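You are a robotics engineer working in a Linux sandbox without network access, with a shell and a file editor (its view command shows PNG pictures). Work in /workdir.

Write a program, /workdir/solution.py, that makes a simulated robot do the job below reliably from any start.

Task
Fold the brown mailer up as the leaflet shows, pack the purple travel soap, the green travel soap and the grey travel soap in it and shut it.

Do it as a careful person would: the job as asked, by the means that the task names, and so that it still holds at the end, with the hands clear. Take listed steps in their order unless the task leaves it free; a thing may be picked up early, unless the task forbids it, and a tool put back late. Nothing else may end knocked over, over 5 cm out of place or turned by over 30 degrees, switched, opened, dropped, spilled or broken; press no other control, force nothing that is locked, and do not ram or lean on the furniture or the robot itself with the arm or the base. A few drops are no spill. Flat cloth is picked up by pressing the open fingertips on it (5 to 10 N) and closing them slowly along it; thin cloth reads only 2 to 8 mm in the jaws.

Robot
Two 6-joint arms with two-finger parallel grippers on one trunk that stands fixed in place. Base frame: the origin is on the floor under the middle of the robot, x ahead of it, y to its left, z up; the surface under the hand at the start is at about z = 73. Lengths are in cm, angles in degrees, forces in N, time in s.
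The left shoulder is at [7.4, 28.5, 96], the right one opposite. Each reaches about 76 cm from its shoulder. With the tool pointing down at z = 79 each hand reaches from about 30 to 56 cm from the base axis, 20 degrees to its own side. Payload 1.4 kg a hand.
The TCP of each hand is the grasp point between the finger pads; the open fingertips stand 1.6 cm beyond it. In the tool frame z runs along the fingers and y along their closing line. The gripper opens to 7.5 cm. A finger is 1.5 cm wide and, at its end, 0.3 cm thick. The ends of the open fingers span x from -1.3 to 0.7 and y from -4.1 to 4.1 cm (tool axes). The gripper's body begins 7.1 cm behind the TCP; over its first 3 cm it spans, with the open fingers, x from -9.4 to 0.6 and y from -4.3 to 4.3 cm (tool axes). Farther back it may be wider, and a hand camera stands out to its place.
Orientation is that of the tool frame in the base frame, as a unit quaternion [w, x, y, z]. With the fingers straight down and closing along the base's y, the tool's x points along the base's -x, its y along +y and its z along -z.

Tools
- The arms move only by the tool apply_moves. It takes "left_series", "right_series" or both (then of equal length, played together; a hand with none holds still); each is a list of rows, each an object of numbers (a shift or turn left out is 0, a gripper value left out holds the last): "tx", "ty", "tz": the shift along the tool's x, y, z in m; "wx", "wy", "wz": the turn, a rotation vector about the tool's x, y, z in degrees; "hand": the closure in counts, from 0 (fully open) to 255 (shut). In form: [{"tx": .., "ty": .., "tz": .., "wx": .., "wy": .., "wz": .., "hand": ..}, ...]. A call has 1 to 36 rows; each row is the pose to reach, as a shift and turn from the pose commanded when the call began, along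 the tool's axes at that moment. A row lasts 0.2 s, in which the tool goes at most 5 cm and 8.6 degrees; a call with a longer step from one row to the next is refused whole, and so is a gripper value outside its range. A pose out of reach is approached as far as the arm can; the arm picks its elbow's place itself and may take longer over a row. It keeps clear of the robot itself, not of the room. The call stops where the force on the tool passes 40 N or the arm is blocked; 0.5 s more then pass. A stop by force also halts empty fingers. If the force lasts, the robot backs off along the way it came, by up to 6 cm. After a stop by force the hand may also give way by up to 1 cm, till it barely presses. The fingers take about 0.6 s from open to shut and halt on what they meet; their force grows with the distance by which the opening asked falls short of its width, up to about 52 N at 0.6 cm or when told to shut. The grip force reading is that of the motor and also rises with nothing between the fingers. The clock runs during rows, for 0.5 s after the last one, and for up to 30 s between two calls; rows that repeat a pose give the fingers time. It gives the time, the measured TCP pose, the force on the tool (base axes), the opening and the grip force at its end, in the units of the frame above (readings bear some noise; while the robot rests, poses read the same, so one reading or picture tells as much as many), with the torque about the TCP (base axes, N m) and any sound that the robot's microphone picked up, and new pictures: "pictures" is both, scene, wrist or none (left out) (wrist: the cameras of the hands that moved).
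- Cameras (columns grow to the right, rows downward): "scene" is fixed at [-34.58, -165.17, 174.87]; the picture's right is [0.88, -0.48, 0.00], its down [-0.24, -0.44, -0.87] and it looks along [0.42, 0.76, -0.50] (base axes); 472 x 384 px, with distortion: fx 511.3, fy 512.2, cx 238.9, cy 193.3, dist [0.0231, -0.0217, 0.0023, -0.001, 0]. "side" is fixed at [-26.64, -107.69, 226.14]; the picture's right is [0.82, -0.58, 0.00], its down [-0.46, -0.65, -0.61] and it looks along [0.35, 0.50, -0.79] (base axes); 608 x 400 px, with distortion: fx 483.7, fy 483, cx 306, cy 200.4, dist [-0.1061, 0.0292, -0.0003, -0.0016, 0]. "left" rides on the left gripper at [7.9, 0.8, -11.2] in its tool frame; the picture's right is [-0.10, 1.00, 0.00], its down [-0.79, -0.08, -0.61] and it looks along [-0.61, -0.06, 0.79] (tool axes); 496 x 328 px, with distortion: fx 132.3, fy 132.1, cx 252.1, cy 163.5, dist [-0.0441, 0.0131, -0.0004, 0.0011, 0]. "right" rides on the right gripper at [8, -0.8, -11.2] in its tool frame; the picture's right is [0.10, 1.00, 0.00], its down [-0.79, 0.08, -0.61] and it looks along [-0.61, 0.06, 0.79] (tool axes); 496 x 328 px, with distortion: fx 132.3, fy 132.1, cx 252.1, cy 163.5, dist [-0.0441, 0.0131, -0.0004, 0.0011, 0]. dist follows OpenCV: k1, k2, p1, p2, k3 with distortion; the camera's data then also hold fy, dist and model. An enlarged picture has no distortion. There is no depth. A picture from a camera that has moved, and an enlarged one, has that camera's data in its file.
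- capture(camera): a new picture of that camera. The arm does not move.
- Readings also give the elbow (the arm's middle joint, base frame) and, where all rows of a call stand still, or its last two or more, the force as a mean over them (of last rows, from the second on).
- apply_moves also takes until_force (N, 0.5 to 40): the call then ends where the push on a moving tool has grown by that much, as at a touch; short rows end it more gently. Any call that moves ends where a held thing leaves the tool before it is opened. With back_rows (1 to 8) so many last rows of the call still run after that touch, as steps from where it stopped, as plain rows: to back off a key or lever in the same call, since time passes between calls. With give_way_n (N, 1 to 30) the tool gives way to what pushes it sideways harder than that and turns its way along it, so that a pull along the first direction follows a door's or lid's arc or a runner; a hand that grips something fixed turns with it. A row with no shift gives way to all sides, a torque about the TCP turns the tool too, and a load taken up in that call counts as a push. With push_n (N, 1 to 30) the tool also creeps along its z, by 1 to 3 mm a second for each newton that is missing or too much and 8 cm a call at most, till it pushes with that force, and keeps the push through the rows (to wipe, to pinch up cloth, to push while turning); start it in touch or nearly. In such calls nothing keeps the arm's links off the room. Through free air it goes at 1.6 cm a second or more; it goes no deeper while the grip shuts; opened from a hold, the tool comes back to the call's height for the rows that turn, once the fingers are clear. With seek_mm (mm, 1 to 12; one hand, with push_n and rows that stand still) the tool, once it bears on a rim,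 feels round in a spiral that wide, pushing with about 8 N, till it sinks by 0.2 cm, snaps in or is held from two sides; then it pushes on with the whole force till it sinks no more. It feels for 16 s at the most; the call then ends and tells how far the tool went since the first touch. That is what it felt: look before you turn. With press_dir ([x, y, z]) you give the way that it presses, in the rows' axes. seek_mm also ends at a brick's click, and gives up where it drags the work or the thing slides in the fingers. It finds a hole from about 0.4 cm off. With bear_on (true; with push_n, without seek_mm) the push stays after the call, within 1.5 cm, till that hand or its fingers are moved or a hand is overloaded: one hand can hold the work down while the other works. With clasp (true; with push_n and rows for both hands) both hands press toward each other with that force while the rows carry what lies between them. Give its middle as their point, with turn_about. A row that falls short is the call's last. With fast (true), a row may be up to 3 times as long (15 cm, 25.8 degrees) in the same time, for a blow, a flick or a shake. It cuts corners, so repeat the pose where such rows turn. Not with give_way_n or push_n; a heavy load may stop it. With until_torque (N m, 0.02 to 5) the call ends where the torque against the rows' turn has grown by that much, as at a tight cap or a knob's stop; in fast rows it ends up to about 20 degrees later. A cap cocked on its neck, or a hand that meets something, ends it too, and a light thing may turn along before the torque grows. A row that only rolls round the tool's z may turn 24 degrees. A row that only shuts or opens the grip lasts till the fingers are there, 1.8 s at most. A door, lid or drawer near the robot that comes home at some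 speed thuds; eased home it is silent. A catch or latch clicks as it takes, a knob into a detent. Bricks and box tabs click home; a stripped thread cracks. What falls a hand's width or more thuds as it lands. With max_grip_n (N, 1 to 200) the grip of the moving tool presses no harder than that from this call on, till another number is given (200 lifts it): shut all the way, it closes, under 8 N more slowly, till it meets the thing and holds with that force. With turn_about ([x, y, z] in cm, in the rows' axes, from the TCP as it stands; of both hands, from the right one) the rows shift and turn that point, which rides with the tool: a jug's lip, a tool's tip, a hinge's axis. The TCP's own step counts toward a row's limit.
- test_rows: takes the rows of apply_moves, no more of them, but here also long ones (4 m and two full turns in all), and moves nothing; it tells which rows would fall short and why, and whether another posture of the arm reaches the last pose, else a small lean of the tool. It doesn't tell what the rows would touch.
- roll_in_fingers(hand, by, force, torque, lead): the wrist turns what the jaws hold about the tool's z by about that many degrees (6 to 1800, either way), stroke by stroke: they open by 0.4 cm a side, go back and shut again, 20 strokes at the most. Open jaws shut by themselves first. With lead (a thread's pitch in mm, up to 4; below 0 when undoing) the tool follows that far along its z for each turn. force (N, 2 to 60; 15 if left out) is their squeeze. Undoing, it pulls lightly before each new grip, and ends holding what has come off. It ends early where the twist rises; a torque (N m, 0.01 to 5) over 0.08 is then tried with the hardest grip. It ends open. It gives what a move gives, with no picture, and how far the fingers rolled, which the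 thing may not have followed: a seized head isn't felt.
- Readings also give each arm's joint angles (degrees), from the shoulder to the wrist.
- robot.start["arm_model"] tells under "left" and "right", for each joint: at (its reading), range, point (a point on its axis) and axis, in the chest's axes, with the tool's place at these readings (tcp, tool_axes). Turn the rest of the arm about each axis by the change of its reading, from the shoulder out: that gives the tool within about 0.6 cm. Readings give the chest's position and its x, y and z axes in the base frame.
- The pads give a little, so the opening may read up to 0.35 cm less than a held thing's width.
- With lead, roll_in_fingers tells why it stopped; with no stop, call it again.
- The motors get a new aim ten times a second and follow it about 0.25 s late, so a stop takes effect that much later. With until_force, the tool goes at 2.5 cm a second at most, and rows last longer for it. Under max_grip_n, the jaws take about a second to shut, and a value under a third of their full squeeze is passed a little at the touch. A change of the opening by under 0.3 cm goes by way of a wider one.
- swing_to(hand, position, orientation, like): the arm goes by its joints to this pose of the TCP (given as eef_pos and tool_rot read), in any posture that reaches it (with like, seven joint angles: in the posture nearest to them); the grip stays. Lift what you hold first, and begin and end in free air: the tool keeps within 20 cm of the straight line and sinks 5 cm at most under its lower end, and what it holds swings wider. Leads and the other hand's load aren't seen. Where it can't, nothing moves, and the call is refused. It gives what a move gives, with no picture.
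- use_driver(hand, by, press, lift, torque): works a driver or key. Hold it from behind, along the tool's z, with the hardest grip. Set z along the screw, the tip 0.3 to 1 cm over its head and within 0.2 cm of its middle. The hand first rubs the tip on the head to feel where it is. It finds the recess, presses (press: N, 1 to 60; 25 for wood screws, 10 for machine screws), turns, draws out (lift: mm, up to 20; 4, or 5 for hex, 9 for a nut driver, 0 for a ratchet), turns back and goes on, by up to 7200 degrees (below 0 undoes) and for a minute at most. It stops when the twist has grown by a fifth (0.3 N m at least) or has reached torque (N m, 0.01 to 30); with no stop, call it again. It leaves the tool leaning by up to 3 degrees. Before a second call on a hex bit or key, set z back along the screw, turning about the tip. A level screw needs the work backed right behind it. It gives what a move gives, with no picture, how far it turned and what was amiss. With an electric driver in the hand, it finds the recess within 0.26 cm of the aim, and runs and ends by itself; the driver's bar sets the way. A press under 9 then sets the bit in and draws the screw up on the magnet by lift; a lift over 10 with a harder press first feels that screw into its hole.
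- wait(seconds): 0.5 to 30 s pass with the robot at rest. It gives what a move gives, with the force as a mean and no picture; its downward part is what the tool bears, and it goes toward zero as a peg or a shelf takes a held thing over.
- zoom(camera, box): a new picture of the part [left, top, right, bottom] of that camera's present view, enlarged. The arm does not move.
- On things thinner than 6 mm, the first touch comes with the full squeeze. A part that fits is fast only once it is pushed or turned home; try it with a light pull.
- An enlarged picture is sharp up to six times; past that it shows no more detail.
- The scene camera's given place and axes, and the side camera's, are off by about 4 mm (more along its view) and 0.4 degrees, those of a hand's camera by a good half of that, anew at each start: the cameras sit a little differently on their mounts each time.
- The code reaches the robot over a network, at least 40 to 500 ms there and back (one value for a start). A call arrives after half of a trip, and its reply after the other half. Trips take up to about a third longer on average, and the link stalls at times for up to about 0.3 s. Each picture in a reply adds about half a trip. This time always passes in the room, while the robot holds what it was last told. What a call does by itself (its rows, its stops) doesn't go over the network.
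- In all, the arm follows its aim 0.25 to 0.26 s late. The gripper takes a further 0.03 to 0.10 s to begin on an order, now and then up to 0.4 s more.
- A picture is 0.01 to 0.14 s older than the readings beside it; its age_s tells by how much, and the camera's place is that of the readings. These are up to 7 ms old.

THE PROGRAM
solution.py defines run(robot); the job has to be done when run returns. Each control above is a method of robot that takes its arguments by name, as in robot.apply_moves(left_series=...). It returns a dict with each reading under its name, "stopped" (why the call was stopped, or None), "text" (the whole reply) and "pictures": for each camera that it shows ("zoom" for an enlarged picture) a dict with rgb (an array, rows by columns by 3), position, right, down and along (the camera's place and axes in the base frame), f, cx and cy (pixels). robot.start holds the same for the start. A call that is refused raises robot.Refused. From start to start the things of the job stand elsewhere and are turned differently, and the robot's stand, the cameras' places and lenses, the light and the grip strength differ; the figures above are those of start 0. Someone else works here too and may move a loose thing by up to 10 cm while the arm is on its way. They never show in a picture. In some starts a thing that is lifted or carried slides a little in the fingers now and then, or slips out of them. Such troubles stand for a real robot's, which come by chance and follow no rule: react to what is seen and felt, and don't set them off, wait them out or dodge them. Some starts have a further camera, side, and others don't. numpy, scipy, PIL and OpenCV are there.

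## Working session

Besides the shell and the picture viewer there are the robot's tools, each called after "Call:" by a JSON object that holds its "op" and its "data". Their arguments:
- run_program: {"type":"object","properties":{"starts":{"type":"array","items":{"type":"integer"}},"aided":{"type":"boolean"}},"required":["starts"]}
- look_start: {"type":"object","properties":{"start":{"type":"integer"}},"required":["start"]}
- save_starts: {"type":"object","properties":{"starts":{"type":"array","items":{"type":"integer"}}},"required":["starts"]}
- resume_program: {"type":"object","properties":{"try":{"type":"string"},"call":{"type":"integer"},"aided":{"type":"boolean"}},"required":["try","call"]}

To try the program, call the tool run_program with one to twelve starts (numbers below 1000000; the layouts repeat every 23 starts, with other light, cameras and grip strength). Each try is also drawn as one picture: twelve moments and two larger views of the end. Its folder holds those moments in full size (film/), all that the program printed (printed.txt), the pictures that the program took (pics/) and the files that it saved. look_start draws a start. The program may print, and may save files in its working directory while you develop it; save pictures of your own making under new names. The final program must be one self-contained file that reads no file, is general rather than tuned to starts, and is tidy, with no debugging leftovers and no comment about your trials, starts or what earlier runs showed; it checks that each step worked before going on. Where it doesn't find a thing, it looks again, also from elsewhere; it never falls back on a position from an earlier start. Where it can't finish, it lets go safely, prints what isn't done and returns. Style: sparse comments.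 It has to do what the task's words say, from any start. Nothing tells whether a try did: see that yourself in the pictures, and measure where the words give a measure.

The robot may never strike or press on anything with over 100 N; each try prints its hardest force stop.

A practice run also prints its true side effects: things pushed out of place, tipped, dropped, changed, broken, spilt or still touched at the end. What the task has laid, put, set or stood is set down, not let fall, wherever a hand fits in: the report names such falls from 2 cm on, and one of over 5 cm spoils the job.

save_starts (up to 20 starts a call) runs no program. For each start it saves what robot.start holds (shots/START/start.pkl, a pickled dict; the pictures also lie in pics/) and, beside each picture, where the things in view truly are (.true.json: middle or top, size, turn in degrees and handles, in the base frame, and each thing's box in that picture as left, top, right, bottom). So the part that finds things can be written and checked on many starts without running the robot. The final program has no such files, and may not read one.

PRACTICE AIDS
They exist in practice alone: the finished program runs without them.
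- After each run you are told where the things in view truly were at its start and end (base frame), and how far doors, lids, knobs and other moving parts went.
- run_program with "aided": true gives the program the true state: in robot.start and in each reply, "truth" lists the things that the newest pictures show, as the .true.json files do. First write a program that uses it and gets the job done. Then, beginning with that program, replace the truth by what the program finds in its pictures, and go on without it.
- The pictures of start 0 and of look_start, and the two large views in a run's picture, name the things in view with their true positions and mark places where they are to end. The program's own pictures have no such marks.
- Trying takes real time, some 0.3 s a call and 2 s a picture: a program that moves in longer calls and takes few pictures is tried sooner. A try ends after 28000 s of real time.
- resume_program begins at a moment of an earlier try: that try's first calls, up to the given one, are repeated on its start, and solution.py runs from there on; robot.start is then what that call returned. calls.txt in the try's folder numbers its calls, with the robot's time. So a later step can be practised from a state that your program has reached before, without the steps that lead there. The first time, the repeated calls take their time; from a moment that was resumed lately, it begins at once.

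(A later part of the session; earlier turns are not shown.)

```bash
cd /workdir; cat src/d_sight.py src/e_motion.py
```

```text
from c_shape import *


def build_edges(step=0.6):
    points, outward, owner = [], [], []
    for i, (_, _, _, outline) in enumerate(PANELS.values()):
        for a, b in zip(outline, np.roll(outline, -1, 0)):
            count = max(1, int(np.linalg.norm(b - a) / step))
            for s in (np.arange(count) + 0.5) / count:
                points.append([*(a + s * (b - a)), CARD / 2])
                outward.append(unit([(b - a)[1], (a - b)[0], 0]))
                owner.append(i)
    return np.array(points), np.array(outward), np.array(owner)


def build_lineage():
    carried = np.zeros((len(PANELS), len(HINGES)))
    for i, name in enumerate(PANELS):
        while name != 'base':
            carried[i, HINGES.index(name)] = 1
            name = PANELS[name][0]
    return carried


EDGE_POINTS, EDGE_OUTWARD, EDGE_OWNER = build_edges()
LINEAGE = build_lineage()


def small_pose(x):
    return pose(x[3:6], cv2.Rodrigues(np.radians(x[:3]))[0])


def twist(point, axis):
    return np.radians(np.r_[axis, cross(point, axis)])


def frame_twists(T):
    """The twists of a degree about, and a centimetre along, each axis of the frame."""
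    return np.column_stack([twist(T[:3, 3], a) for a in T[:3, :3].T] + [np.r_[0, 0, 0, a] for a in T[:3, :3].T])


def first_hit(eye, points, frames):
    """For the ray through each point: how far on it meets card (1 = at the point), and on which panel."""
    depth, which = np.full(len(points), np.inf), np.full(len(points), -1)
    for i, (frame, (_, _, _, outline)) in enumerate(zip(frames, PANELS.values())):
        back = inv(frame)
        o = apply(back, eye)
        d = apply(back, points) - o
        t = (CARD / 2 - o[2]) / np.where(abs(d[:, 2]) < 1e-9, 1e-9, d[:, 2])
        hit = (t > 0) & (t < depth) & inside(outline, o[:2] + t[:, None] * d[:, :2], 0.12)
        depth[hit], which[hit] = t[hit], i
    return depth, which


class View:
    """One picture, with the camera's pose as far as it is known."""

    def __init__(self, name, picture, reading=None):
        self.name, self.picture, self.reading = name, picture, reading
        u, _, v = np.linalg.svd(np.column_stack([picture[k] for k in ('right', 'down', 'along')]))
        self.pose = self.given = pose(picture['position'], u @ v)
        self.rgb = gaussian_filter(picture['rgb'].astype(np.float32), (0.7, 0.7, 0))
        self.light = self.rgb.sum(2) + 15
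        self.red = (self.rgb[..., 0] - self.rgb[..., 1]) / self.light
        self.size = np.array(self.light.shape[::-1])

    def project(self, points):
        c = self.picture
        d = apply(inv(self.pose), points)
        z = np.maximum(d[..., 2], 0.3 * np.linalg.norm(d, axis=-1))
        x, y = d[..., 0] / z, d[..., 1] / z
        k1, k2, p1, p2, k3 = c.get('dist', np.zeros(5))
        r = x * x + y * y
        g = 1 + k1 * r + k2 * r * r + k3 * r ** 3
        return np.stack([c['cx'] + c['f'] * (x * g + 2 * p1 * x * y + p2 * (r + 2 * x * x)),
                         c['cy'] + c.get('fy', c['f']) * (y * g + p1 * (r + 2 * y * y) + 2 * p2 * x * y)], -1)

    def shows(self, points, border=3):
        uv = self.project(points)
        d = apply(inv(self.pose), points)
        return np.all((uv > border) & (uv < self.size - 1 - border), -1) & (d[..., 2] > 0.3 * np.linalg.norm(d, axis=-1))

    def sample(self, image, uv):
        return map_coordinates(image, [uv[..., 1], uv[..., 0]], order=1, mode='nearest')

    def hidden(self, points, spheres):
        eye = self.pose[:3, 3]
        c = spheres[:, :3] - eye
        keep = np.linalg.norm(c, axis=1) > spheres[:, 3] + 3.5
        c, r = c[keep], spheres[keep, 3] + 0.25
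        span = np.linalg.norm(points - eye, axis=1)
        along = (points - eye) / span[:, None] @ c.T
        return np.any((np.sum(c * c, 1) - along ** 2 < r * r) & (along > 0) & (along < span[:, None]), 1)

    def edges(self, frames, spheres):
        """The mailer's edges that this view should show."""
        eye = self.pose[:3, 3]
        F = frames[EDGE_OWNER]
        X = np.einsum('nij,nj->ni', F[:, :3, :3], EDGE_POINTS) + F[:, :3, 3]
        out = np.einsum('nij,nj->ni', F[:, :3, :3], EDGE_OUTWARD)
        face = F[:, :3, 2]
        span = np.linalg.norm(X - eye, axis=1)
        across = np.cross(np.cross(face, out), X - eye)
        across /= np.linalg.norm(across, axis=1)[:, None]
        across *= np.where(np.sum(across * out, 1) < 0, -1, 1)[:, None]
        depth, _ = first_hit(eye, X - 0.05 * out, frames)
        keep = self.shows(X) & ((1 - depth) * span < 0.45)
        keep[keep] = ~self.hidden(X[keep], spheres)
        X, face, across, owner, out = X[keep], face[keep], across[keep], EDGE_OWNER[keep], out[keep]
        X = X + face * (CARD / 2 * np.clip(np.sum(face * across, 1) * 4, -1, 1))[:, None]
        free = np.all([first_hit(eye, X + d * across, frames)[1] < 0 for d in (0.3, 0.7)], 0)
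        uv = self.project(X)
        tangent = self.project(X + 0.05 * np.cross(face, out)) - uv
        normal = tangent[:, ::-1] * [1, -1] / np.linalg.norm(tangent, axis=1)[:, None].clip(1e-9)
        scale = np.sum((self.project(X + 0.05 * across) - uv) * normal, 1) / 0.05
        return dict(X=X, across=across, owner=owner, free=free, uv=uv, step=normal * scale[:, None], pixel=1 / abs(scale))

    def match(self, e, reach):
        """How far across each edge the picture shows it (cm), and how clearly."""
        reach = np.maximum(reach, 2.5 * e['pixel'])
        pitch = np.maximum(reach / 24, 0.6 * e['pixel'])
        s = np.arange(-30, 31) * pitch[:, None]
        red = self.sample(self.red, e['uv'][:, None] + s[..., None] * e['step'][:, None])
        score = (red[:, 4:-8] - red[:, 8:-4]) * (red[:, :-12] > 0.045) * (red[:, 12:] < red[:, :-12] - 0.06)
        score *= e['free'][:, None]
        s = s[:, 6:-6]
        best = np.argmax(np.minimum(score, 0.08) * (1.2 - (s / reach[:, None]) ** 2).clip(0), 1)[:, None]
        near = score * (abs(np.arange(s.shape[1]) - best) <= 4)
        peak = near.max(1)
        weight = (near - 0.5 * peak[:, None]).clip(0) + 1e-12
        return np.sum(weight * s, 1) / weight.sum(1), (peak > 0.02) * 1.0


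class Sight:
    """Keeps the mailer's pose, its fold angles and the errors of arms and cameras, and fits them to pictures."""

    def __init__(self, arms):
        self.arms = arms
        arm = [2.5, 2.5, 2, 2.5, 2.5, 3] + [0.6] * 6 + [0.5] * 6 + [0.25] * 6
        self.slots = {'left': slice(0, 24), 'right': slice(24, 48), 'scene': slice(48, 54), 'side': slice(54, 60)}
        self.errors = np.zeros(60)
        self.cover = np.diag(np.square(arm * 2 + [0.4, 0.4, 0.4, 0.4, 0.4, 0.8] * 2))
        self.local = {side: np.zeros(6) for side in SIDES}
        self.box = np.eye(4)
        self.angles = dict(FLAT)

    def true(self, side, reading):
        arm = self.arms[side]
        return arm.bent(reading, arm.error_terms(reading) @ self.errors[self.slots[side]][:18] + self.local[side])

    def aim(self, side, T):
        reading = T
        for _ in range(3):
            reading = reading @ inv(self.true(side, reading)) @ T
        return reading

    def frames(self, box=None, angles=None):
        return (self.box if box is None else box) @ np.array(list(panel_frames(angles or self.angles).values()))

    def place(self, view, errors=None, jitter=np.zeros(6)):
        """Sets the view's pose; gives its twists for the lasting errors and for the passing ones."""
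        x = (self.errors if errors is None else errors)[self.slots[view.name]]
        if view.reading is None:
            view.pose = view.given @ small_pose(x + 0.1 * jitter)
            return frame_twists(view.pose), 0.1 * frame_twists(view.pose)
        arm = self.arms[view.name]
        terms = arm.error_terms(view.reading)
        view.pose = arm.bent(view.reading, terms @ x[:18] + jitter) @ inv(view.reading) @ view.given @ small_pose(x[18:])
        joints = np.column_stack([twist(*s) for s in arm.screws(view.reading)])
        return np.hstack([joints @ terms, frame_twists(view.pose)]), joints

    def fit(self, views, spheres, slide, doubts, box=None, angles=None):
        """Fits the edges in the views. slide: doubt of the box's place (cm); doubts: of the folds (degrees)."""
        box0, angles0 = (self.box if box is None else box), (angles or self.angles)
        size = 79 + 6 * len(views)
        prior = np.diag(1 / np.r_[np.ones(60), slide * 4, slide, slide, [doubts.get(h, 1.0) for h in HINGES],
                                  [0.3] * 6 * len(views)] ** 2)
        prior[:60, :60] = np.linalg.inv(self.cover)
        u, cover, spread = np.zeros(size), np.linalg.inv(prior), np.linalg.inv(prior)
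        for shrink in (1, 0.7, 0.5, 0.3, 0.2, 0.1, 0.05, 0, 0):
            box = box0 @ small_pose(np.r_[0, 0, u[60:63], 0])
            angles = {h: angles0[h] + d for h, d in zip(HINGES, u[63:79])}
            frames = self.frames(box, angles)
            hinges = np.column_stack([twist(apply(F, p), F[:3, :3] @ cross(o, UP))
                                      for F, (_, p, o, _) in zip(frames[1:], list(PANELS.values())[1:])])
            parts = []
            for i, view in enumerate(views):
                lasting, passing = self.place(view, self.errors + u[:60], u[79 + 6 * i:85 + 6 * i])
                e = view.edges(frames, spheres)
                w = np.hstack([np.cross(e['X'], e['across']), e['across']])
                J = np.zeros((len(w), size))
                J[:, self.slots[view.name]] = -w @ lasting
                J[:, 79 + 6 * i:85 + 6 * i] = -w @ passing
                J[:, 60:63] = w @ frame_twists(box)[:, 2:5]
                J[:, 63:79] = w @ hinges * LINEAGE[e['owner']]
                reach = 0.3 + 2.2 * np.sqrt(np.sum(J @ (shrink ** 2 * spread + cover * (shrink < 1)) * J, 1)).clip(0, 2)
                offset, clear = view.match(e, reach)
                parts.append((J, offset, clear, reach, 0.1 + e['pixel'], e['owner'], e['free']))
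                view.found = e, offset, clear
            J, offset, clear, reach, noise, owner, free = map(np.concatenate, zip(*parts))
            step = np.zeros(size)
            for soft in (0.6, 0.35, 0.25):
                weight = clear / noise ** 2 / (1 + ((offset - J @ step) / (soft * reach)) ** 2) ** 2
                cover = np.linalg.inv(prior + J.T * weight @ J)
                step = cover @ (J.T @ (weight * offset) - prior @ u)
            u += step
        good = (clear > 0) & (abs(offset - J @ step) < 0.06 + noise * 0.6)
        return SimpleNamespace(
            box=box0 @ small_pose(np.r_[0, 0, u[60:63], 0]), angles={h: angles0[h] + d for h, d in zip(HINGES, u[63:79])},
            doubts=dict(zip(HINGES, np.sqrt(np.diag(cover))[63:79])), errors=self.errors + u[:60], cover=cover[:60, :60],
            local={v.name: u[79 + 6 * i:85 + 6 * i] for i, v in enumerate(views) if v.name in SIDES},
            good=int(good.sum()), share=good[free].mean() if free.any() else 0.0, strain=float(u @ prior @ u),
            support={n: (int(good[owner == i].sum()), int(np.sum(free & (owner == i)))) for i, n in enumerate(PANELS)})

    def accept(self, fit):
        self.box, self.angles, self.errors = fit.box, fit.angles, fit.errors
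        self.cover = fit.cover + 1e-4 * np.eye(60)
        self.local.update(fit.local)
from d_sight import *

SHELF = np.array([-10, -40, 80.5]), np.array([15.5, 40, 86.5])
TIP = np.array([0.15, 0.0, 1.5])
OPEN = 7.5


class Trouble(Exception):
    pass


def other(side):
    return SIDES[side == 'left']


def tip_at(point, R, tip=TIP):
    return pose(np.asarray(point, float) - R @ tip, R)


class Rig:
    """Moves the arms, in true coordinates, and looks."""

    def __init__(self, robot):
        self.robot = robot
        self.arms = {s: Arm(robot.start, s) for s in SIDES}
        self.sight = Sight(self.arms)
        self.fixed = {n: View(n, p) for n, p in robot.start['pictures'].items() if n not in SIDES}
        self.lenses = {s: View(s, robot.start['pictures'][s], read_pose(robot.start, s)) for s in SIDES}
        self.command = {s: read_pose(robot.start, s) for s in SIDES}
        self.opening = {s: OPEN for s in SIDES}
        self.grip_limit = {s: 200 for s in SIDES}
        self.reply = robot.start
        self.blocks = {}
        self.adrift = set()
        self.random = np.random.default_rng(0)

    def reading(self, side):
        return read_pose(self.reply, side)

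    def width(self, side):
        return self.reply[side + '_gripper_width']

    def where(self, side):
        return self.sight.true(side, self.reading(side))

    def spheres(self, side):
        return arm_spheres(self.arms[side], self.where(side), self.width(side))[0]

    def aim(self, side, T, force=None, tip=TIP):
        T = self.sight.aim(side, T)
        return self.arms[side].within(T if force is None else self.arms[side].pressing(T, tip, force))

    def play(self, plans, **options):
        """plans: for each hand, rows of (command, opening). Tells whether all of them ran as asked."""
        for first in range(0, max(map(len, plans.values())), 36):
            series = {}
            for side, rows in plans.items():
                series[side + '_series'] = []
                for T, opening in rows[first:first + 36]:
                    D = inv(self.command[side]) @ T
                    values = np.r_[D[:3, 3] / 100, rotvec(D[:3, :3]), np.clip(255 * (1 - opening / OPEN), 0, 255)]
                    series[side + '_series'].append(dict(zip(('tx', 'ty', 'tz', 'wx', 'wy', 'wz', 'hand'), values.tolist())))
                self.command[side], self.opening[side] = T, opening
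            self.reply = self.robot.apply_moves(**series, **options)
            if 'now the measured' in self.reply['text']:
                self.command.update({side: self.reading(side) for side in plans})
            if self.reply['stopped'] or 'out of reach' in self.reply['text']:
                self.adrift.update(SIDES)
                return False
        return True

    def anchor(self, side):
        """In free air, after a call that ended early: makes sure of the pose that the robot holds as commanded."""
        T = self.reading(side)
        try:
            self.reply = self.robot.swing_to(hand=side, position=T[:3, 3].tolist(), orientation=list(self.reply[side + '_tool_rot']),
                                             like=list(self.reply[side + '_joint angles']))
        except self.robot.Refused:
            pass
        self.command[side] = T
        self.adrift.discard(side)

    def together(self, commands, openings=None, speed=1.5, **options):
        """Leads each hand through its commands, all in step; speed: cm in a row."""
        plans = {side: [(self.command[side], self.opening[side])] for side in commands}
        for i in range(len(next(iter(commands.values())))):
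            gaps = [gap(plans[side][-1][0], commands[side][i]) for side in plans]
            count = 1 + int(max(max(far / speed, angle / min(8, 5 * speed)) for far, angle in gaps))
            for side, rows in plans.items():
                last, was = rows[-1]
                opening = openings[i] if openings is not None else was
                rows += [(blend(last, commands[side][i], s), was + s * (opening - was)) for s in np.arange(1, count + 1) / count]
        return self.play({side: rows[1:] for side, rows in plans.items()}, **options)

    def move(self, side, commands, opening=None, speed=1.5, grip=None, **options):
        if grip is not None and grip != self.grip_limit[side]:
            options['max_grip_n'] = self.grip_limit[side] = grip
        return self.together({side: commands}, None if opening is None else np.broadcast_to(opening, len(commands)), speed, **options)

    def jaws(self, side, opening, grip=200):
        return self.move(side, [self.command[side]], opening, grip=grip)

    def settle(self, side, T, within=0.12):
        """Goes straight to T and takes out what friction leaves."""
        goal = self.aim(side, T)
        self.move(side, [goal])
        for _ in range(3):
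            miss = goal[:3, 3] - self.reading(side)[:3, 3]
            if np.linalg.norm(miss) < within or np.linalg.norm(miss) > 1.0:
                break
            self.move(side, [pose(miss) @ self.command[side]])

    def wait(self, seconds):
        self.reply = self.robot.wait(seconds=seconds)

    def room_check(self, side, width):
        """A function that gives the clearances (cm) of this arm, at a pose, to everything known."""
        panels = [(F, p[3], apply(F, [*p[3].mean(0), 0])) for F, p in zip(self.sight.frames(), PANELS.values())
                  if apply(F, np.pad(p[3], ((0, 0), (0, 1))))[:, 2].max() > TABLE + 0.4]
        neighbour = self.spheres(other(side))

        def clearances(T):
            S, margin = arm_spheres(self.arms[side], T, width)
            card = 9.0
            for F, outline, middle in panels:
                close = S[np.linalg.norm(S[:, :3] - middle, axis=1) - S[:, 3] < 14]
                card = min(card, panel_distance(close, F, outline).min(initial=9))
            things = [block_distance(np.column_stack([apply(inv(F), S[:, :3]), S[:, 3]]), -half, half).min()
                      for F, half in self.blocks.values()]
            return np.array([margin / 2, np.min(S[:, 2] - S[:, 3]) - TABLE - CARD, block_distance(S[:-3], *SHELF).min(),
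                             mutual_distance(S, neighbour), card, min(things, default=9)])
        return clearances

    def route(self, side, goal, width):
        """A clear way by the joints from where the hand is to the goal, as poses."""
        arm, start = self.arms[side], self.where(side)
        clearances = self.room_check(side, width)
        ends = [(T, clearances(T)) for T in (start, goal)]
        q0, q1 = arm.solve(start)[0], arm.solve(goal)[0]
        if ends[1][1][0] < 0:
            raise Trouble('the %s hand cannot reach its place' % side)

        def at(q):
            return arm.bent(start, q - q0)

        def free(T):
            need = np.min([c - 0.25 + 0.2 * max(0, np.dot(gap(T, E), [1, 0.2]) - 1) for E, c in ends] + [np.full(6, 1.8)], 0)
            return np.all(clearances(T) > need)

        def steps(a, b):
            count = 1 + int(np.max(abs(b - a) * [1.0, 0.9, 0.7, 0.45, 0.35, 0.25]) / 1.6)
            return [a + s * (b - a) for s in np.arange(1, count + 1) / count]

        def joined(a, b):
            qs = steps(a, b)
            return all(free(at(q)) for q in qs[2::4] + qs[0::4] + qs[1::2])

        def exits(T, q):
            found = [q]
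            for shift in (6 * UP, -6 * T[:3, 2], 12 * UP, 10 * UP - 6 * T[:3, 2], 20 * UP):
                r, margin, _ = arm.solve(pose(shift) @ T)
                if margin > 2 and joined(q, r):
                    found.append(r)
            return found

        def ways():
            yield [q0, q1]
            outs, ins = exits(start, q0), exits(goal, q1)
            for a, b in sorted(((a, b) for a in outs for b in ins), key=lambda p: np.abs(np.r_[p[0] - q0, p[1] - q1]).sum()):
                yield [q0, a, b, q1]
            for i in range(150):
                a, b = outs[self.random.integers(len(outs))], ins[self.random.integers(len(ins))]
                via = np.clip((a + b) / 2 + self.random.normal(0, 10 + i / 5, 6), arm.range[:, 0] + 5, arm.range[:, 1] - 5)
                if np.allclose(arm.solve(at(via))[0], via, atol=0.5) and free(at(via)):
                    yield [q0, a, via, b, q1]

        for way in ways():
            legs = list(zip(way, way[1:]))
            if all(joined(a, b) for a, b in (legs[1:-1] or legs)):
                return [at(q) for a, b in legs if np.any(a != b) for q in steps(a, b)[::-2][::-1]] or [goal]
        raise Trouble('no clear way for the %s hand' % side)

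    def travel(self, side, goal, opening=None):
        opening = self.opening[side] if opening is None else opening
        if side in self.adrift:
            self.anchor(side)
        if opening < self.opening[side]:
            self.jaws(side, opening)
        way = self.route(side, goal, self.width(side))
        if not self.move(side, [self.aim(side, T) for T in way], speed=4.5):
            raise Trouble('the %s arm was stopped on its way' % side)
        if opening > self.opening[side]:
            self.jaws(side, opening)

    def picture(self, name, points):
        """An enlarged picture of the part of that camera's view that holds the points."""
        if name in SIDES:
            lens = self.lenses[name]
            lens.pose = self.where(name) @ inv(lens.reading) @ lens.given
            low, high = np.array([70, 0]), np.array([lens.size[0] - 70, 0.68 * lens.size[1]])
        else:
            lens = self.fixed[name]
            low, high = np.zeros(2), lens.size
        uv = lens.project(points[lens.shows(points)])
        if len(uv) < 3:
            return None
        a, b = np.clip(uv.min(0) - 8, low, high), np.clip(uv.max(0) + 8, low, high)
        half = np.max(np.maximum((b - a) / lens.size, 1 / 6)) * lens.size / 2
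        middle = np.clip((a + b) / 2, half, lens.size - half)
        reply = self.robot.zoom(camera=name, box=np.r_[middle - half, middle + half].round().astype(int).tolist())
        return View(name, reply['pictures']['zoom'], self.reading(name) if name in SIDES else None)

    def views(self, names):
        F = self.sight.frames()[EDGE_OWNER[::4]]
        points = np.einsum('nij,nj->ni', F[:, :3, :3], EDGE_POINTS[::4]) + F[:, :3, 3]
        return [v for v in (self.picture(n, points) for n in names) if v]

    def look(self, names, slide=0.5, doubts={}):
        fit = self.sight.fit(self.views(names), np.vstack([self.spheres(s) for s in SIDES]), slide, doubts)
        self.sight.accept(fit)
        return fit
```

```bash
cd /workdir; cat src/f_fold.py src/x_lab.py; cat solution.py; cat dry.py show.sh
```

```text
from e_motion import *

SIDE_OF = {1: 'right', -1: 'left'}
LETTER = {1: 'R', -1: 'L'}


def heading(T):
    return np.degrees(np.arctan2(T[1, 0], T[0, 0]))


def wrap(degrees):
    return (degrees + 180) % 360 - 180


def on_table(x, y, yaw):
    return pose([x, y, TABLE], rot(UP, yaw))


def on_wall(k, angle, x, r, off):
    """A point of the front (k = -1) or back wall: r from its crease, off outside its middle plane."""
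    c, s = np.cos(np.radians(angle)), np.sin(np.radians(angle))
    return np.array([x, k * (5.4 + r * c + off * s), CARD / 2 + r * s - off * c])


def slant(azimuth, dip):
    a, d = np.radians([azimuth, dip])
    return np.array([np.cos(a) * np.cos(d), np.sin(a) * np.cos(d), -np.sin(d)])


def facing(k, azimuth, dip, roll):
    """A hand's axes: it points along the slant, and its camera is rolled away from below. k = -1 mirrors it."""
    R = axes(slant(azimuth, dip), slant(azimuth, dip + 90)) @ rot(UP, roll)
    return axes(R[:, 2] * [k, 1, 1], R[:, 0] * [k, 1, 1])


class Folder(Rig):
    """The single folds. Poses are written for the box's right side; k = -1 mirrors them."""

    def tool(self, k, point, z, x, tip=TIP):
        m = np.array([k, 1, 1])
        return self.sight.box @ tip_at(m * point, axes(m * z, m * x), tip)

    def push(self, k, force):
        return self.sight.box[:3, :3] @ (np.array([k, 1, 1]) * force)

    def park(self, side):
        k = 1 if side == 'left' else -1
        self.travel(side, pose([33, 31 * k, 93], axes([0.35, -0.35 * k, -1], [-1, 0.5 * k, 0])))

    def drag(self, goal, force=6.0):
        """One stroke with a fingertip of each hand on the card."""
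        box = self.sight.box
        angle = wrap(heading(goal) - heading(box))
        spots, R = {}, {}
        for side, k in zip(SIDES, (1, -1)):
            spots[side] = apply(inv(box), box[:3, 3] + rot(UP, -angle / 2) @ [0, 11.5 * k, 0.25])
            R[side] = axes([0.45, -0.6 * k, -1], [-1, 0, 0])
            self.travel(side, tip_at(apply(box, spots[side]) + 2.5 * UP, R[side]), 0)

        def play(stages, speed=1.2):
            return self.together({s: [self.aim(s, tip_at(p, R[s]), f) for p, f in stages(s)] for s in SIDES}, speed=speed)

        def tips():
            return {s: apply(self.where(s), TIP) * [1, 1, 0] + (TABLE + 0.25) * UP for s in SIDES}

        play(lambda s: [(apply(box, spots[s]) + h * UP, -f * force * UP) for h, f in ((0, 0), (0, 1))], 0.4)
        spots = {s: apply(inv(box), p) for s, p in tips().items()}
        count = 2 + int(max(gap(box, goal)[0], abs(angle) / 5) / 1.0)
        play(lambda s: [(apply(blend(box, goal, u), spots[s]), -force * UP) for u in np.linspace(0, 1, count)])
        lead = {s: np.zeros(3) for s in SIDES}
        for _ in range(4):
            miss = {s: apply(goal, spots[s]) - p for s, p in tips().items()}
            self.note('miss', [m.round(2) for m in miss.values()])
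            if max(map(np.linalg.norm, miss.values())) < 0.4:
                break
            play(lambda s: [(apply(goal, spots[s]) + lead[s] + u * miss[s], -force * UP) for u in (0.33, 0.67, 1)])
            lead = {s: lead[s] + miss[s] for s in SIDES}
        now = tips()
        play(lambda s: [(apply(goal, spots[s]) + lead[s] + u * (now[s] - apply(goal, spots[s]) - lead[s]), -force * UP)
                        for u in (0.3, 0.6, 1)] + [(now[s] + h * UP, -f * force * UP) for h, f in ((0, 0.5), (0, 0), (1.5, 0), (4, 0))])
        self.sight.box = goal

    def carry(self, side, grasp, goal):
        self.travel(side, pose(6 * UP) @ grasp, OPEN)
        self.move(side, [self.aim(side, grasp)])
        self.jaws(side, 0, grip=15)
        self.move(side, [self.aim(side, pose(5 * UP) @ T) for T in (grasp, goal)] + [self.aim(side, goal)], speed=3)
        self.jaws(side, OPEN)
        self.move(side, [self.aim(side, pose(6 * UP) @ goal)])

    def pry(self, x, last, dwell):
        """One fingertip pins the front crease; the other grips the wall's edge and lifts it by friction."""
        arm, flat = self.arms['right'], self.sight.angles['front'] < 8
        level, share = (-2.2, 0.3) if flat else (2, 1)
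        axis, out = -self.sight.box[:3, 0], -self.sight.box[:3, 1]

        def tip(which=1.0):
            return np.array([0.55, -which * (self.width('right') / 2 + 0.1), 1.5])

        def jaws_at(height):
            R = rot([-1, 0, 0], level)
            return self.tool(1, [x, -5.55 if flat else -5.3, height], R @ [-0.5, 0, -1], R @ [1, 0, 0], [0.55, -3.85, 1.5])

        def bear(T, which, force=20):
            return arm.within(arm.pressing(T, tip(which), -force * UP))

        def state(tag):
            self.note(tag, self.tip_in_box('right', tip()).round(2), self.tip_in_box('right', tip(-1)).round(2), self.width('right'))

        self.travel('right', jaws_at(2.5 if flat else 5), OPEN)
        self.look(['right'], 0.7, {'front': 3})
        self.settle('right', jaws_at(1.3))
        self.move('right', [pose(-UP) @ self.command['right'], bear(self.sight.aim('right', jaws_at(0.1)), share)], speed=0.45)
        for left in (2, 1, 0):
            for _ in range(2 * flat):
                self.move('right', [bear(self.reading('right'), share)])
            self.jaws('right', 5.0, grip=10)
            state('shut')
            short = OPEN - self.width('right')
            if not (flat and left and 0.42 < short < 1.8):
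                break
            T = self.reading('right')
            raised, step = turn(apply(T, tip(-1)), axis, -4) @ T, pose(-out * short / 2)
            self.move('right', [bear(raised, -1, 14), bear(step @ raised, -1, 14)], [5.0, OPEN], speed=0.8)
            self.move('right', [bear(step @ T, share)], speed=0.8)
        T = self.reading('right')
        self.move('right', [bear(turn(apply(T, tip()), axis, a) @ T, 1) for a in np.r_[0:6:2, np.linspace(10, last, 7)]], speed=1.3)
        held = self.width('right') > 5.5 and not self.reply['stopped']
        state('HELD' if held else 'LOST')
        self.mark('rolled')
        if held and dwell:
            self.wait(dwell)
        self.jaws('right', OPEN)
        T = self.reading('right')
        self.move('right', [T, pose(2 * UP) @ T, pose(6 * UP - 3 * T[:3, 2]) @ T])
        return held

    def spot(self, k, point, attitude, tip=TIP):
        return self.sight.box @ tip_at(np.array([k, 1, 1]) * point, facing(k, *attitude), tip)

    def lead(self, k, path, attitude, force=(0, 0, 0), speed=1.2, **options):
        """Leads the fingertips through points of the box's frame."""
        side = SIDE_OF[k]
        attitude, force = np.broadcast_to(attitude, (len(path), 3)), np.broadcast_to(force, (len(path), 3))
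        return self.move(side, [self.aim(side, self.spot(k, p, a), self.push(k, f)) for p, a, f in zip(path, attitude, force)],
                         speed=speed, **options)

    def hold(self, k, spot, attitude, force, height=1.0):
        point = np.array([*spot, CARD])
        back = -slant(*attitude[:2])
        self.travel(SIDE_OF[k], self.spot(k, point + height * UP + 3 * back, attitude), 0)
        self.lead(k, [point + height * UP], attitude)
        self.lead(k, [point - 0.2 * UP, point], attitude, [0 * UP, -force * UP], 0.5)
        self.held = k, point, attitude
        self.brace = SIDE_OF[k], self.spot(k, point, attitude), -force * UP

    def unhold(self):
        k, point, attitude = self.held
        self.lead(k, [point, point + UP - 5 * slant(*attitude[:2])], attitude)

    def tip_in_box(self, side, tip=TIP):
        return apply(inv(self.sight.box) @ self.where(side), tip)

    def press(self, side, stages, speed=1.2):
        """Leads one hand through poses at which it exerts forces, while the holding hand bears against them."""
        holder, T, force = self.brace
        return self.together({side: [self.aim(side, P, f) for P, f in stages],
                              holder: [self.aim(holder, T, force - f * [1, 1, 0]) for _, f in stages]}, speed=speed)

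    def bend(self, side, stage, angles, dwell, limit=16):
        """Folds a panel against a load that is learnt on the way. stage(angle) gives pose, normal and expected load."""
        extra = 0.0
        for i, angle in enumerate(np.r_[angles, [angles[-1]] * 4]):
            T, normal, load = stage(angle)
            self.press(side, [(T, normal * (load + extra))])
            lag = (apply(T, TIP) - apply(self.where(side), TIP)) @ normal
            self.note(round(angle), self.tip_in_box(side).round(1), round(lag, 2), round(load + extra, 1), self.tip_in_box(other(side)).round(1))
            if i % 3 == 2:
                self.mark('%d' % angle)
            if angle == angles[-1] and lag < 0.2:
                break
            give = normal @ np.linalg.solve(self.arms[side].stiffness(T, TIP), normal)
            extra = np.clip(extra + np.clip(0.7 * lag / give, -2, 2), -load, limit - load)
        self.wait(dwell)
        self.mark('peak')
        back = [stage(a) for a in np.linspace(angle, 0.6 * angle - 15, 9)]
        self.press(side, [(T, n * (load + extra) * max(0, 1 - i / 6)) for i, (T, n, _) in enumerate(back)])

    def wall_stage(self, k, wall, x, attitudes):
        def stage(angle):
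            attitude = [np.interp(angle, list(attitudes), v) for v in zip(*attitudes.values())]
            normal = self.push(k, on_wall(wall, angle, 0, 0, 0) - on_wall(wall, angle, 0, 0, 1))
            return self.spot(k, on_wall(wall, angle, x, 6.1, 0.35), attitude), normal, 2 + angle / 25
        return stage

    def under_lid(self):
        rest, presser, rod = self.sight.angles['front'], (85, 66, 0), (75 - heading(self.sight.box), 18, 90)
        arc = [on_wall(-1, a, 0, 5.3, -0.25) for a in np.linspace(rest + 8, 0, 7)]
        self.travel('right', self.spot(1, [4, 32, 3], rod), 0)
        self.travel('left', self.spot(-1, arc[0] + 4 * UP, presser), 0)
        self.lead(-1, arc[:1], presser)
        self.lead(-1, arc, presser, np.outer(np.linspace(0, 4, 7), -UP), 0.3)
        self.lead(1, [[1.5, 15.5, 2.2]], rod)
        self.mark('under', 'right')
        self.lead(-1, arc[::-1] + [arc[0] + 3 * UP], presser, speed=0.8)
        self.hold(-1, (-1, -1.5), (90, 52, 90), 17, 3)
        self.mark('holding', 'left')

    def finish_front(self):
        self.hold(1, (5.5, 3.9), (140, 66, -42), 10)
        stage = self.wall_stage(-1, -1, -2.5, {30: (100, 19, 90), 95: (100, 21, 90), 148: (105, 30, 90)})
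        start = self.sight.angles['front']
        self.travel('left', pose(-3 * self.sight.box[:3, 1]) @ stage(start - 6)[0], 0)
        self.bend('left', stage, np.linspace(start - 6, 152, 11), 12)
        self.lead(-1, [[-3.9, -12, 8]], (90, 30, 90))
        self.mark('front')
        self.lead(1, [[5.5, 3.9, CARD], [5.5, 3, 4], [6, 1, 11]], self.held[2])

    def grip_front(self, k):
        side, attitude = SIDE_OF[k], (180, 65, 0)
        self.travel(side, self.spot(k, [5, -6, 9], attitude), 4.5)
        self.lead(k, [[4.5, -5.8, 4.5]], attitude)
        self.move(side, [self.aim(side, self.spot(k, [4.5, -5.4, 4.5], attitude))], 0, grip=200)
        self.wait(1)
        self.gripped = side, inv(self.sight.box) @ self.spot(k, [4.5, -5.4, 4.5], attitude)

    def shift_box(self, goal, press=1.5):
        side, grasp = self.gripped
        box = self.sight.box
        self.move(side, [self.aim(side, blend(box, goal, u) @ grasp, -press * UP) for u in np.linspace(0, 1, 7)[1:]])
        self.sight.box = goal

    def let_go(self):
        side, grasp = self.gripped
        self.jaws(side, 3.5)
        self.move(side, [self.aim(side, pose(5 * UP) @ self.sight.box @ grasp)])

    def fold_ear(self, k, wall, peak=140):
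        angle = self.sight.angles['back' if wall > 0 else 'front']
        attitude = (188, 27, 90) if wall > 0 else (165, 27, 90)

        def point(a, r=3.8, off=0.6):
            c, s = np.cos(np.radians(a)), np.sin(np.radians(a))
            return on_wall(wall, angle, 10 + r * c + off * s, 1.3, off * c - r * s)

        self.travel(SIDE_OF[k], self.spot(k, point(0, 7, 2.5), attitude), 0)
        self.lead(k, [point(0, 3.8, 2)] + [point(a) for a in np.linspace(0, 65, 5)], attitude)
        self.mark('ear')
        self.lead(k, [point(a) for a in np.linspace(75, peak, 5)], attitude)
        self.wait(3)
        self.mark('ear peak', SIDE_OF[k])
        self.lead(k, [point(100), point(70), point(40, 5.5), point(30, 8)], attitude)

    def roll_side(self, k):
        side, flat = SIDE_OF[k], self.sight.box

        def point(outer, rolled, r=4.0, off=0.35):
            F = panel_frames({**FLAT, 'outerR': outer, 'topR': rolled / 2, 'innerR': rolled / 2})['innerR']
            return apply(F, [18.33 + r, 0, CARD / 2 - off])

        def hand(p, dip, lean=0, opening=0):
            R = rot([1, 0, 0], lean) @ facing(1, np.interp(dip, [20, 60], [165, 180]), dip, 90)
            return self.tool(k, p, R[:, 2], R[:, 0], TIP + [0, k * (opening / 2 + 0.15), 0])

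        self.travel(side, hand([29, -2, 2.0], 22), 0)
        self.shift_box(flat @ turn([-k * 10.33, 0, 0], [0, -k, 0], 16), 0)
        self.sight.box = flat
        self.mark('tilt')
        self.move(side, [self.aim(side, hand([22, 0, 1.8], 21))])
        self.mark('under', side)
        self.sight.box = flat @ turn([-k * 10.33, 0, 0], [0, -k, 0], 16)
        self.shift_box(flat)
        self.mark('lowered', side)
        for stages in ([(15, 8, 20, 0, 0), (30, 20, 20, 0, 0), (45, 30, 22, 0, 0), (60, 40, 28, 0, 0)],
                       [(75, 50, 40, 5, 0), (85, 62, 52, 10, 0), (90, 75, 65, 16, 0), (90, 90, 78, 22, 0)],
                       [(90, 95, 90, 22, 5.8), (90, 110, 90, 22, 5.6), (90, 125, 90, 22, 5)],
                       [(90, 140, 90, 22, 4.2), (90, 155, 90, 22, 3.2), (90, 170, 90, 22, 2)]):
            self.move(side, [self.aim(side, hand(point(a, b), *rest)) for a, b, *rest in stages], [s[-1] for s in stages])
            self.mark('%d %d' % stages[-1][:2], side)
        T = hand([9.3, 0, 3.0], 90, 22, 1)
        self.move(side, [self.aim(side, T)], 0, grip=30)
        self.wait(1.5)
        self.mark('shut', side)
        self.jaws(side, 3)
        self.move(side, [self.aim(side, pose(7 * UP) @ T)])
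        self.mark('open', side)

    def mark(self, *a):
        pass

    def note(self, *a):
        pass
import pickle,json,os
from e_motion import *
from x_dev import say,true_angles,true_base,SHORT
from c_vis0 import true_box
class Counted:
    def __init__(s,robot,n=0): s.r=robot;s.n=n;s.start=robot.start;s.Refused=robot.Refused;s.truth={};s.loud=True
    def __getattr__(s,k):
        f=getattr(s.r,k)
        def g(**kw):
            s.n+=1;r=f(**kw)
            extra=[l for l in r['text'].split('\n') if l and not l.startswith(('t:','stops so far','left_','right_','chest','left joints allow','right joints allow'))]
            if k!='zoom' and k!='capture' and (extra or r['stopped']): say('   !',s.n,k,r['stopped'],extra)
            s.last=r
            if r.get('truth'): s.truth.update(true_angles(r));s.things=r['truth']
            return r
        return g
def save(job,name):
    r=job.robot;job.robot=None
    pickle.dump((r.n,job),open(name+'.pkl','wb'));job.robot=r
    say('== checkpoint',name,r.n,'t',job.reply['t'])
def restore(robot,path):
    n,job=pickle.load(open('/workdir/runs/'+path+'.pkl','rb'));job.robot=Counted(robot,n)
    if os.environ.get('DRY'): robot.T=dict(job.command);robot.w=dict(job.opening);job.reply=robot.reply()
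    if not hasattr(job,'adrift'): job.adrift=set(SIDES)
    return job
def yaw_of(B): return np.degrees(np.arctan2(B[1,0],B[0,0]))
def snap(job,tag,cam='scene',at=(0,3,4),size=50,keys=None):
    r=job.robot;r.truth={}
    P=apply(job.sight.box,np.array(at)+np.array([[1,0,0],[-1,0,0],[0,1,0],[0,-1,0],[0,0,.6],[0,0,-.3]])*size*0.4)
    v=job.picture(cam,P)
    if v is not None:
        os.makedirs('snaps',exist_ok=True)
        im=v.picture['rgb'].copy();cv2.putText(im,'%d %s'%(r.n,tag),(4,16),0,0.55,(255,255,0),1,cv2.LINE_AA)
        cv2.imwrite('snaps/%04d.png'%r.n,im[...,::-1])
    b=true_base(r.last)
    say('#',r.n,tag,b and (b[0][:2],b[0][2],b[1],b[2]),{k:round(v) for k,v in r.truth.items() if abs(v)>0.6 and (not keys or k in keys)})
def tipinfo(job,side,tip=TIP):
    B=job.sight.box
    return 'tip',apply(inv(B)@job.where(side),tip).round(2),'F',(B[:3,:3].T@job.arms[side].exerted(job.command[side],job.reading(side),tip)).round(1),'w',job.width(side)
def sync(job,cams=('scene','side')):
    """Takes box pose and fold angles from the truth."""
    for c in cams:
        if c in job.fixed:
            r=job.robot.capture(camera=c)
            if true_base(r): job.sight.box=true_box(r['truth'])
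            job.sight.angles.update(true_angles(r))
from f_fold import *
CAM=dict(cam='scene',at=(0,3,4),size=50)
def _mark(job,tag,side=None,tip=TIP):
    snap(job,tag,**CAM)
    if side: say('     ',*tipinfo(job,side,tip))
Folder.mark=_mark
Folder.note=lambda j,*a: say('     ',*a)

def closeup(job,side,tag,tip,size=9,keys=None):
    r=job.robot;r.truth={}
    P=apply(job.where(side),np.array(tip)+np.array([[1,0,0],[-1,0,0],[0,1,0],[0,-1,0]])*size*0.2)
    v=job.picture(side,P);os.makedirs('snaps',exist_ok=True)
    im=v.picture['rgb'].copy();im=(255*(im/255.)**.7).astype(np.uint8);cv2.putText(im,'%s'%(tag),(4,36),0,0.7,(255,255,0),2,cv2.LINE_AA)
    cv2.imwrite('snaps/%04d.png'%r.n,im[...,::-1])
    say('#',r.n,tag,{k:round(v) for k,v in r.truth.items() if abs(v)>0.6 and (not keys or k in keys)},*tipinfo(job,side,tip),job.reply[side+'_grip_force'])
def check(job,names=('left','right','scene'),slide=1.0,doubts={}):
    r=job.robot;r.truth={}
    f=job.look(names,slide,doubts);S=job.sight;b=true_base(r.last)
    say('  look',S.box[:2,3].round(2),round(heading(S.box),1),'true',b and (b[0][:2],b[1]),'share %.2f'%f.share,{k:(round(S.angles[k]),round(f.doubts[k]),r.truth.get(k) and round(r.truth[k])) for k in doubts})
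    return f
import sys
sys.path.insert(0,'/workdir/src')
from x_lab import *
DRY=os.environ.get('DRY')
CAM.update(cam='side',at=(-8,0,4),size=36)
def run(robot):
    j=restore(robot,'058_start14/walls');S=j.sight
    j.grip_front(1);j.shift_box(on_table(41,-1,-90));check(j,doubts={'back':5,'lid':5,'front':8})
    save(j,'turned')
    j.fold_ear(-1,-1);S.angles['ear_fL']=70
    j.fold_ear(-1,1);S.angles['ear_bL']=70;j.mark('ears')
    save(j,'earsL')
    j.roll_side(-1)
    save(j,'sideL')
"""Dry run of solution.py on an ideal kinematic robot without pictures."""
import sys,os,pickle,json,runpy,time
sys.path.insert(0,'/workdir/src')
from a_core import *
class Mock:
    class Refused(Exception): pass
    def __init__(s,n):
        s.start=pickle.load(open(f'/workdir/shots/{n}/start.pkl','rb'))
        s.start['truth']=json.load(open(f'/workdir/shots/{n}/pics/000_scene.true.json'))['things']
        s.T={k:read_pose(s.start,k) for k in SIDES};s.w={k:7.5 for k in SIDES};s.t=0;s.A={k:Arm(s.start,k) for k in SIDES}
    def reply(s):
        r=dict(stopped=None,text='',t=round(s.t,1),pictures={})
        for k in SIDES:
            x,y,z,w=Rot.from_matrix(s.T[k][:3,:3]).as_quat()
            r.update({k+'_eef_pos':s.T[k][:3,3].copy(),k+'_tool_rot':[w,x,y,z],k+'_gripper_width':s.w[k],k+'_ft_force':[0,0,0],k+'_grip_force':0,k+'_joint angles':[0]*7})
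        return r
    def apply_moves(s,**kw):
        txt=''
        for k in SIDES:
            rows=kw.get(k+'_series')
            if not rows: continue
            assert len(rows)<=36;T0=last=s.T[k];low=99
            for r in rows:
                T=T0@pose(100*np.array([r['tx'],r['ty'],r['tz']]),Rot.from_rotvec([r['wx'],r['wy'],r['wz']],degrees=True).as_matrix())
                d,a=gap(last,T);assert d<=5 and a<=8.6,(d,a);last=T
                q,m,_=s.A[k].solve(T)
                if m<low: low,ql=m,q
            if low<3: txt+='MARGIN %s %.1f %s'%(k,low,ql.round())
            s.T[k]=T;s.w[k]=round(7.5*(1-r['hand']/255),2);n=len(rows)
        s.t+=.5+.2*n;r=s.reply();r['text']=txt;return r
    def swing_to(s,**k): return s.reply()
    def wait(s,seconds): s.t+=seconds;return s.reply()
    def capture(s,camera): return dict(stopped=None,text='',pictures={camera:s.start['pictures'][camera]})
    def zoom(s,camera,box):
        p=dict(s.start['pictures'][camera]);p['rgb']=p['rgb']*0
        if camera in SIDES:
            D=s.T[camera]@inv(read_pose(s.start,camera));p['position']=apply(D,p['position'])
            for k in ('right','down','along'): p[k]=D[:3,:3]@p[k]
        return dict(stopped=None,text='',pictures={'zoom':p})
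if __name__=='__main__':
    os.system('rm -rf /tmp/dry;mkdir -p /tmp/dry');os.chdir('/tmp/dry');os.environ['DRY']='1'
    Arm.pressing=lambda s,T,p,f:T
    m=Mock(int(sys.argv[1]));import x_lab;x_lab.MOCK=m;t=time.time()
    try: runpy.run_path('/workdir/solution.py')['run'](m)
    finally: os.system("grep -v '^#' log.txt | grep -E '!|==' | cut -c1-200 | tail -30");print('robot time',round(m.t),'cpu',round(time.time()-t))
#!/bin/bash
d=$(ls -d /workdir/runs/*/ | sort | tail -1); echo $d; cat $d/log.txt | cut -c1-${C:-240} | tail -${N:-40}; tail -${P:-12} $d/printed.txt
rm -f /workdir/v.png; python3 /workdir/montage.py ${1:-4} ${2:-0.8} $(ls $d/snaps/*.png | tail -${M:-12} | head -${H:-99})
```

```bash
cd /workdir; ls runs | tail -5; ls runs/059_start14 runs/059_start14/snaps; cat runs/059_start14/log.txt | cut -c1-220; ls start0/pics shots/14 shots/14/pics; cat shots/14/pics/000_scene.true.json | head -c 3500
```

```text
055_start14
056_start14
057_start14
058_start14
059_start14
runs/059_start14:
calls.txt
earsL.pkl
film
film.png
log.txt
pics
printed.txt
sideL.pkl
snaps
solution.py
turned.pkl

runs/059_start14/snaps:
0250.png
0253.png
0257.png
0260.png
0262.png
0265.png
0267.png
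0269.png
0271.png
0273.png
0275.png
0277.png
0280.png
0283.png
  look [40.85  0.01] -89.3 true ([40.8, 0.1], -89.0) share 0.91 {'back': (74, 1, 74), 'lid': (-12, 1, -12), 'front': (89, 1, 89)}
== checkpoint turned 247 t 419.4
# 250 ear ([41.4, -0.4], 73.2, -90.0, 0) {'ear_fL': 47, 'front': 88, 'ear_fR': -1, 'ear_bL': -1, 'back': 73, 'ear_bR': -1}
# 253 ear peak ([41.4, -0.4], 73.2, -90.0, 0) {'ear_fL': 123, 'front': 88, 'ear_fR': -1, 'ear_bL': -1, 'back': 73, 'ear_bR': -1}
      tip [-7.85 -1.93  1.65] F [ 2.8  0.  -0.7] w 0.0
# 257 ear ([41.3, -0.4], 73.1, -90.0, 0) {'ear_bL': 47, 'front': 89, 'ear_fL': 70, 'ear_fR': -1, 'back': 73, 'ear_bR': -1}
# 260 ear peak ([41.4, -0.6], 73.1, -91.0, 0) {'ear_bL': 114, 'front': 88, 'ear_fL': 70, 'ear_fR': -1, 'back': 70, 'wingL': 2, 'ear_bR': -1}
      tip [-7.98  2.56  2.09] F [ 1.9  0.3 -0.2] w 0.0
# 262 ears ([41.4, -0.6], 73.1, -90.0, 0) {'front': 88, 'ear_fR': -1, 'ear_bL': 64, 'ear_fL': 70, 'back': 71, 'wingL': 1, 'ear_bR': -1}
== checkpoint earsL 262 t 451.0
# 265 tilt ([41.3, -0.7], 75.7, -90.0, 9) {'front': 89, 'ear_fR': -1, 'outerR': 2, 'back': 71, 'ear_bR': -1, 'topR': 6, 'ear_fL': 70, 'lid': -12}
# 267 under ([41.3, -0.7], 75.7, -90.0, 9) {'front': 89, 'ear_fR': -1, 'outerR': 2, 'back': 71, 'ear_bR': -1, 'topR': 6, 'ear_fL': 70, 'ear_bL': 64}
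      tip [-22.2   -0.16   1.21] F [1.  0.9 0.1] w 0.0
# 269 lowered ([41.1, -0.7], 73.6, -90.0, 3) {'innerL': 6, 'front': 90, 'topL': 6, 'ear_fR': -1, 'outerL': 8, 'back': 71, 'ear_fL': 70, 'ear_bR': -1, 'ear_bL': 64, 'topR': 1}
      tip [-22.22  -0.12   1.2 ] F [1.  0.7 0.1] w 0.0
# 271 60 40 ([41.4, -0.2], 73.5, -90.0, 3) {'innerL': 10, 'front': 85, 'topL': 74, 'ear_fR': -1, 'ear_fL': 73, 'outerL': 27, 'ear_bL': 64, 'wingL': 1, 'back': 71, 'ear_bR': -1}
      tip [-14.31   0.1   10.41] F [ 1.7 -0.6  0.1] w 0.0
# 273 90 90 ([41.4, -0.2], 73.4, -90.0, 2) {'front': 86, 'ear_fL': 70, 'ear_fR': -1, 'ear_bL': 64, 'outerL': 6, 'back': 71, 'wingL': 1, 'topL': 38, 'lid': -12, 'ear_bR': -1}
      tip [-6.07  0.04  8.22] F [-0.1 -0.2  0.3] w 0.0
# 275 90 125 ([41.4, -0.2], 73.4, -90.0, 2) {'ear_fL': 70, 'front': 87, 'ear_bL': 64, 'ear_fR': -1, 'outerL': 6, 'topL': 38, 'wingL': 1, 'back': 71, 'ear_bR': -1}
      tip [-8.88  0.01  6.02] F [ 0.1  0.4 -1.3] w 5.04
# 277 90 170 ([41.3, -0.2], 73.2, -90.0, 0) {'ear_fL': 79, 'front': 89, 'ear_bL': 64, 'outerL': 6, 'ear_fR': -1, 'topL': 38, 'back': 71, 'wingL': 1, 'ear_bR': -1}
      tip [-9.72 -0.02  3.95] F [ 0.2  0.6 -1.9] w 1.97
# 280 shut ([41.3, -0.2], 73.2, -90.0, 0) {'ear_fL': 88, 'ear_bL': 64, 'front': 89, 'outerL': 6, 'ear_fR': -1, 'topL': 38, 'back': 71, 'wingL': 1, 'ear_bR': -1}
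      tip [-9.76 -0.1   3.26] F [-0.2  0.4 -1.3] w 0.22
# 283 open ([41.3, -0.2], 73.2, -90.0, 0) {'front': 89, 'ear_fL': 70, 'ear_fR': -1, 'ear_bL': 64, 'outerL': 6, 'wingL': 1, 'topL': 38, 'back': 71, 'ear_bR': -1}
      tip [-9.98 -0.23  9.52] F [-0.5 -0.7  2.5] w 3.0
== checkpoint sideL 283 t 474.9
shots/14:
pics
start.pkl

shots/14/pics:
000_left.json
000_left.png
000_left.true.json
000_right.json
000_right.png
000_right.true.json
000_scene.json
000_scene.png
000_scene.true.json
000_side.json
000_side.png
000_side.true.json

start0/pics:
000_left.json
000_left.png
000_right.json
000_right.png
000_scene.json
000_scene.png
000_side.json
000_side.png
{"time_s": 0.0, "things": [{"name": "brown mailer", "centre": [46.9, -2.9, 73.1], "size": [20.6, 10.8, 0.3], "yaw": -85.0, "tilt": 0, "foot_top_z": [73.0, 73.3], "box": [215, 160, 261, 218]}, {"name": "travel soap", "centre": [42.4, 25.9, 73.9], "size": [9.1, 5.0, 1.8], "yaw": 11.0, "tilt": 0, "foot_top_z": [73.0, 74.8], "box": [233, 112, 261, 125]}, {"name": "brown mailer inside", "top": [47.3, -2.8, 73.3], "size": [16.2, 8.1], "yaw": -85.0}, {"name": "travel soap", "centre": [54.5, 37.3, 73.9], "size": [9.1, 5.0, 1.8], "yaw": 102.0, "tilt": 0, "foot_top_z": [73.0, 74.8], "box": [280, 92, 295, 112]}, {"name": "travel soap", "centre": [49.8, -45.8, 73.9], "size": [9.1, 5.0, 1.8], "yaw": -98.0, "tilt": 0, "foot_top_z": [73.0, 74.8], "box": [193, 300, 224, 341]}, {"name": "brown mailer left front ear", "centre": [36.9, 8.7, 73.1], "handles": [[37.1, 10.5, 73.1]], "moves": "turns", "axis": [1.0, 0.09, 0.0], "pivot": [36.9, 6.3, 73.1], "now": -0.0, "shut_open": [90.0, 0.0], "box": [207, 147, 229, 161]}, {"name": "brown mailer left wall top", "centre": [45.2, 15.0, 73.1], "moves": "turns", "axis": [1.0, 0.09, 0.0], "pivot": [45.3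, 14.7, 73.1], "now": 0.0, "shut_open": [90.0, 0.0], "box": [232, 142, 262, 147]}, {"name": "brown mailer left inner wall", "centre": [44.9, 19.0, 73.1], "handles": [[44.6, 21.8, 73.1]], "moves": "turns", "axis": [1.0, 0.09, 0.0], "pivot": [45.2, 15.4, 73.1], "now": 0.0, "shut_open": [90.0, 0.0], "box": [232, 126, 265, 146]}, {"name": "brown mailer left outer wall", "centre": [45.6, 11.1, 73.1], "moves": "turns", "axis": [1.0, 0.09, 0.0], "pivot": [45.9, 7.4, 73.1], "now": -0.0, "shut_open": [90.0, 0.0], "box": [228, 143, 264, 164]}, {"name": "brown mailer front wall", "centre": [37.9, -3.7, 73.1], "moves": "turns", "axis": [-0.09, 1.0, 0.0], "pivot": [41.5, -3.4, 73.1], "now": -0.0, "shut_open": [90.0, 0.0], "box": [193, 158, 228, 213]}, {"name": "brown mailer right front ear", "centre": [39.1, -16.0, 73.1], "handles": [[39.6, -17.8, 73.1]], "moves": "turns", "axis": [-1.0, -0.09, 0.0], "pivot": [38.7, -13.6, 73.1], "now": -0.0, "shut_open": [90.0, 0.0], "box": [192, 209, 215, 226]}, {"name": "brown mailer left back ear", "centre": [54.6, 10.3, 73.1], "handles": [[54.1, 12.0, 73.1]], "moves": "turns", "axis": [1.0, 0.09, 0.0], "pivot": [55.0, 7.9, 73.1], "now": 0.0, "shut_open": [90.0, 0.0], "box": [261, 154, 282, 168]}, {"name": "brown mailer right outer wall", "centre": [48.1, -16.8, 73.1], "moves": "turns", "axis": [-1.0, -0.09, 0.0], "pivot": [47.8, -13.2, 73.1], "now": -0.0, "shut_open": [90.0, 0.0], "box": [211, 214, 251, 240]}, {"name": "brown mailer right wall top", "centre": [48.5, -20.8, 73.1], "moves": "turns", "axis": [-1.0, -0.09, 0.0], "pivot": [48.4, -20.4, 73.1], "now": 0.0, "shut_open": [90.0, 0.0], "box": [211, 235, 246, 242]}, {"name": "brown mailer right inner wall", "centre": [48.8, -24.7, 73.1], "handles": [[49.1, -27.5, 73.1]], "moves": "turns", "axis":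 [-1.0, -0.09, 0.0], "pivot": [48.5, -21.1, 73.1], "now": 0.0, "shut_open": [90.0, 0.0], "box": [207, 236, 245, 264]}, {"name": "brown mailer back wall", "centre": [55.9, -2.0, 73.1], "moves": "turns", "axis": [0.09, -1.0, 0.0], "pivot": [52.2, -2.4, 73.1], "now": -0.0, "shut_open": [90.0, 0.0], "box": [251, 165, 282, 221]}]}
```

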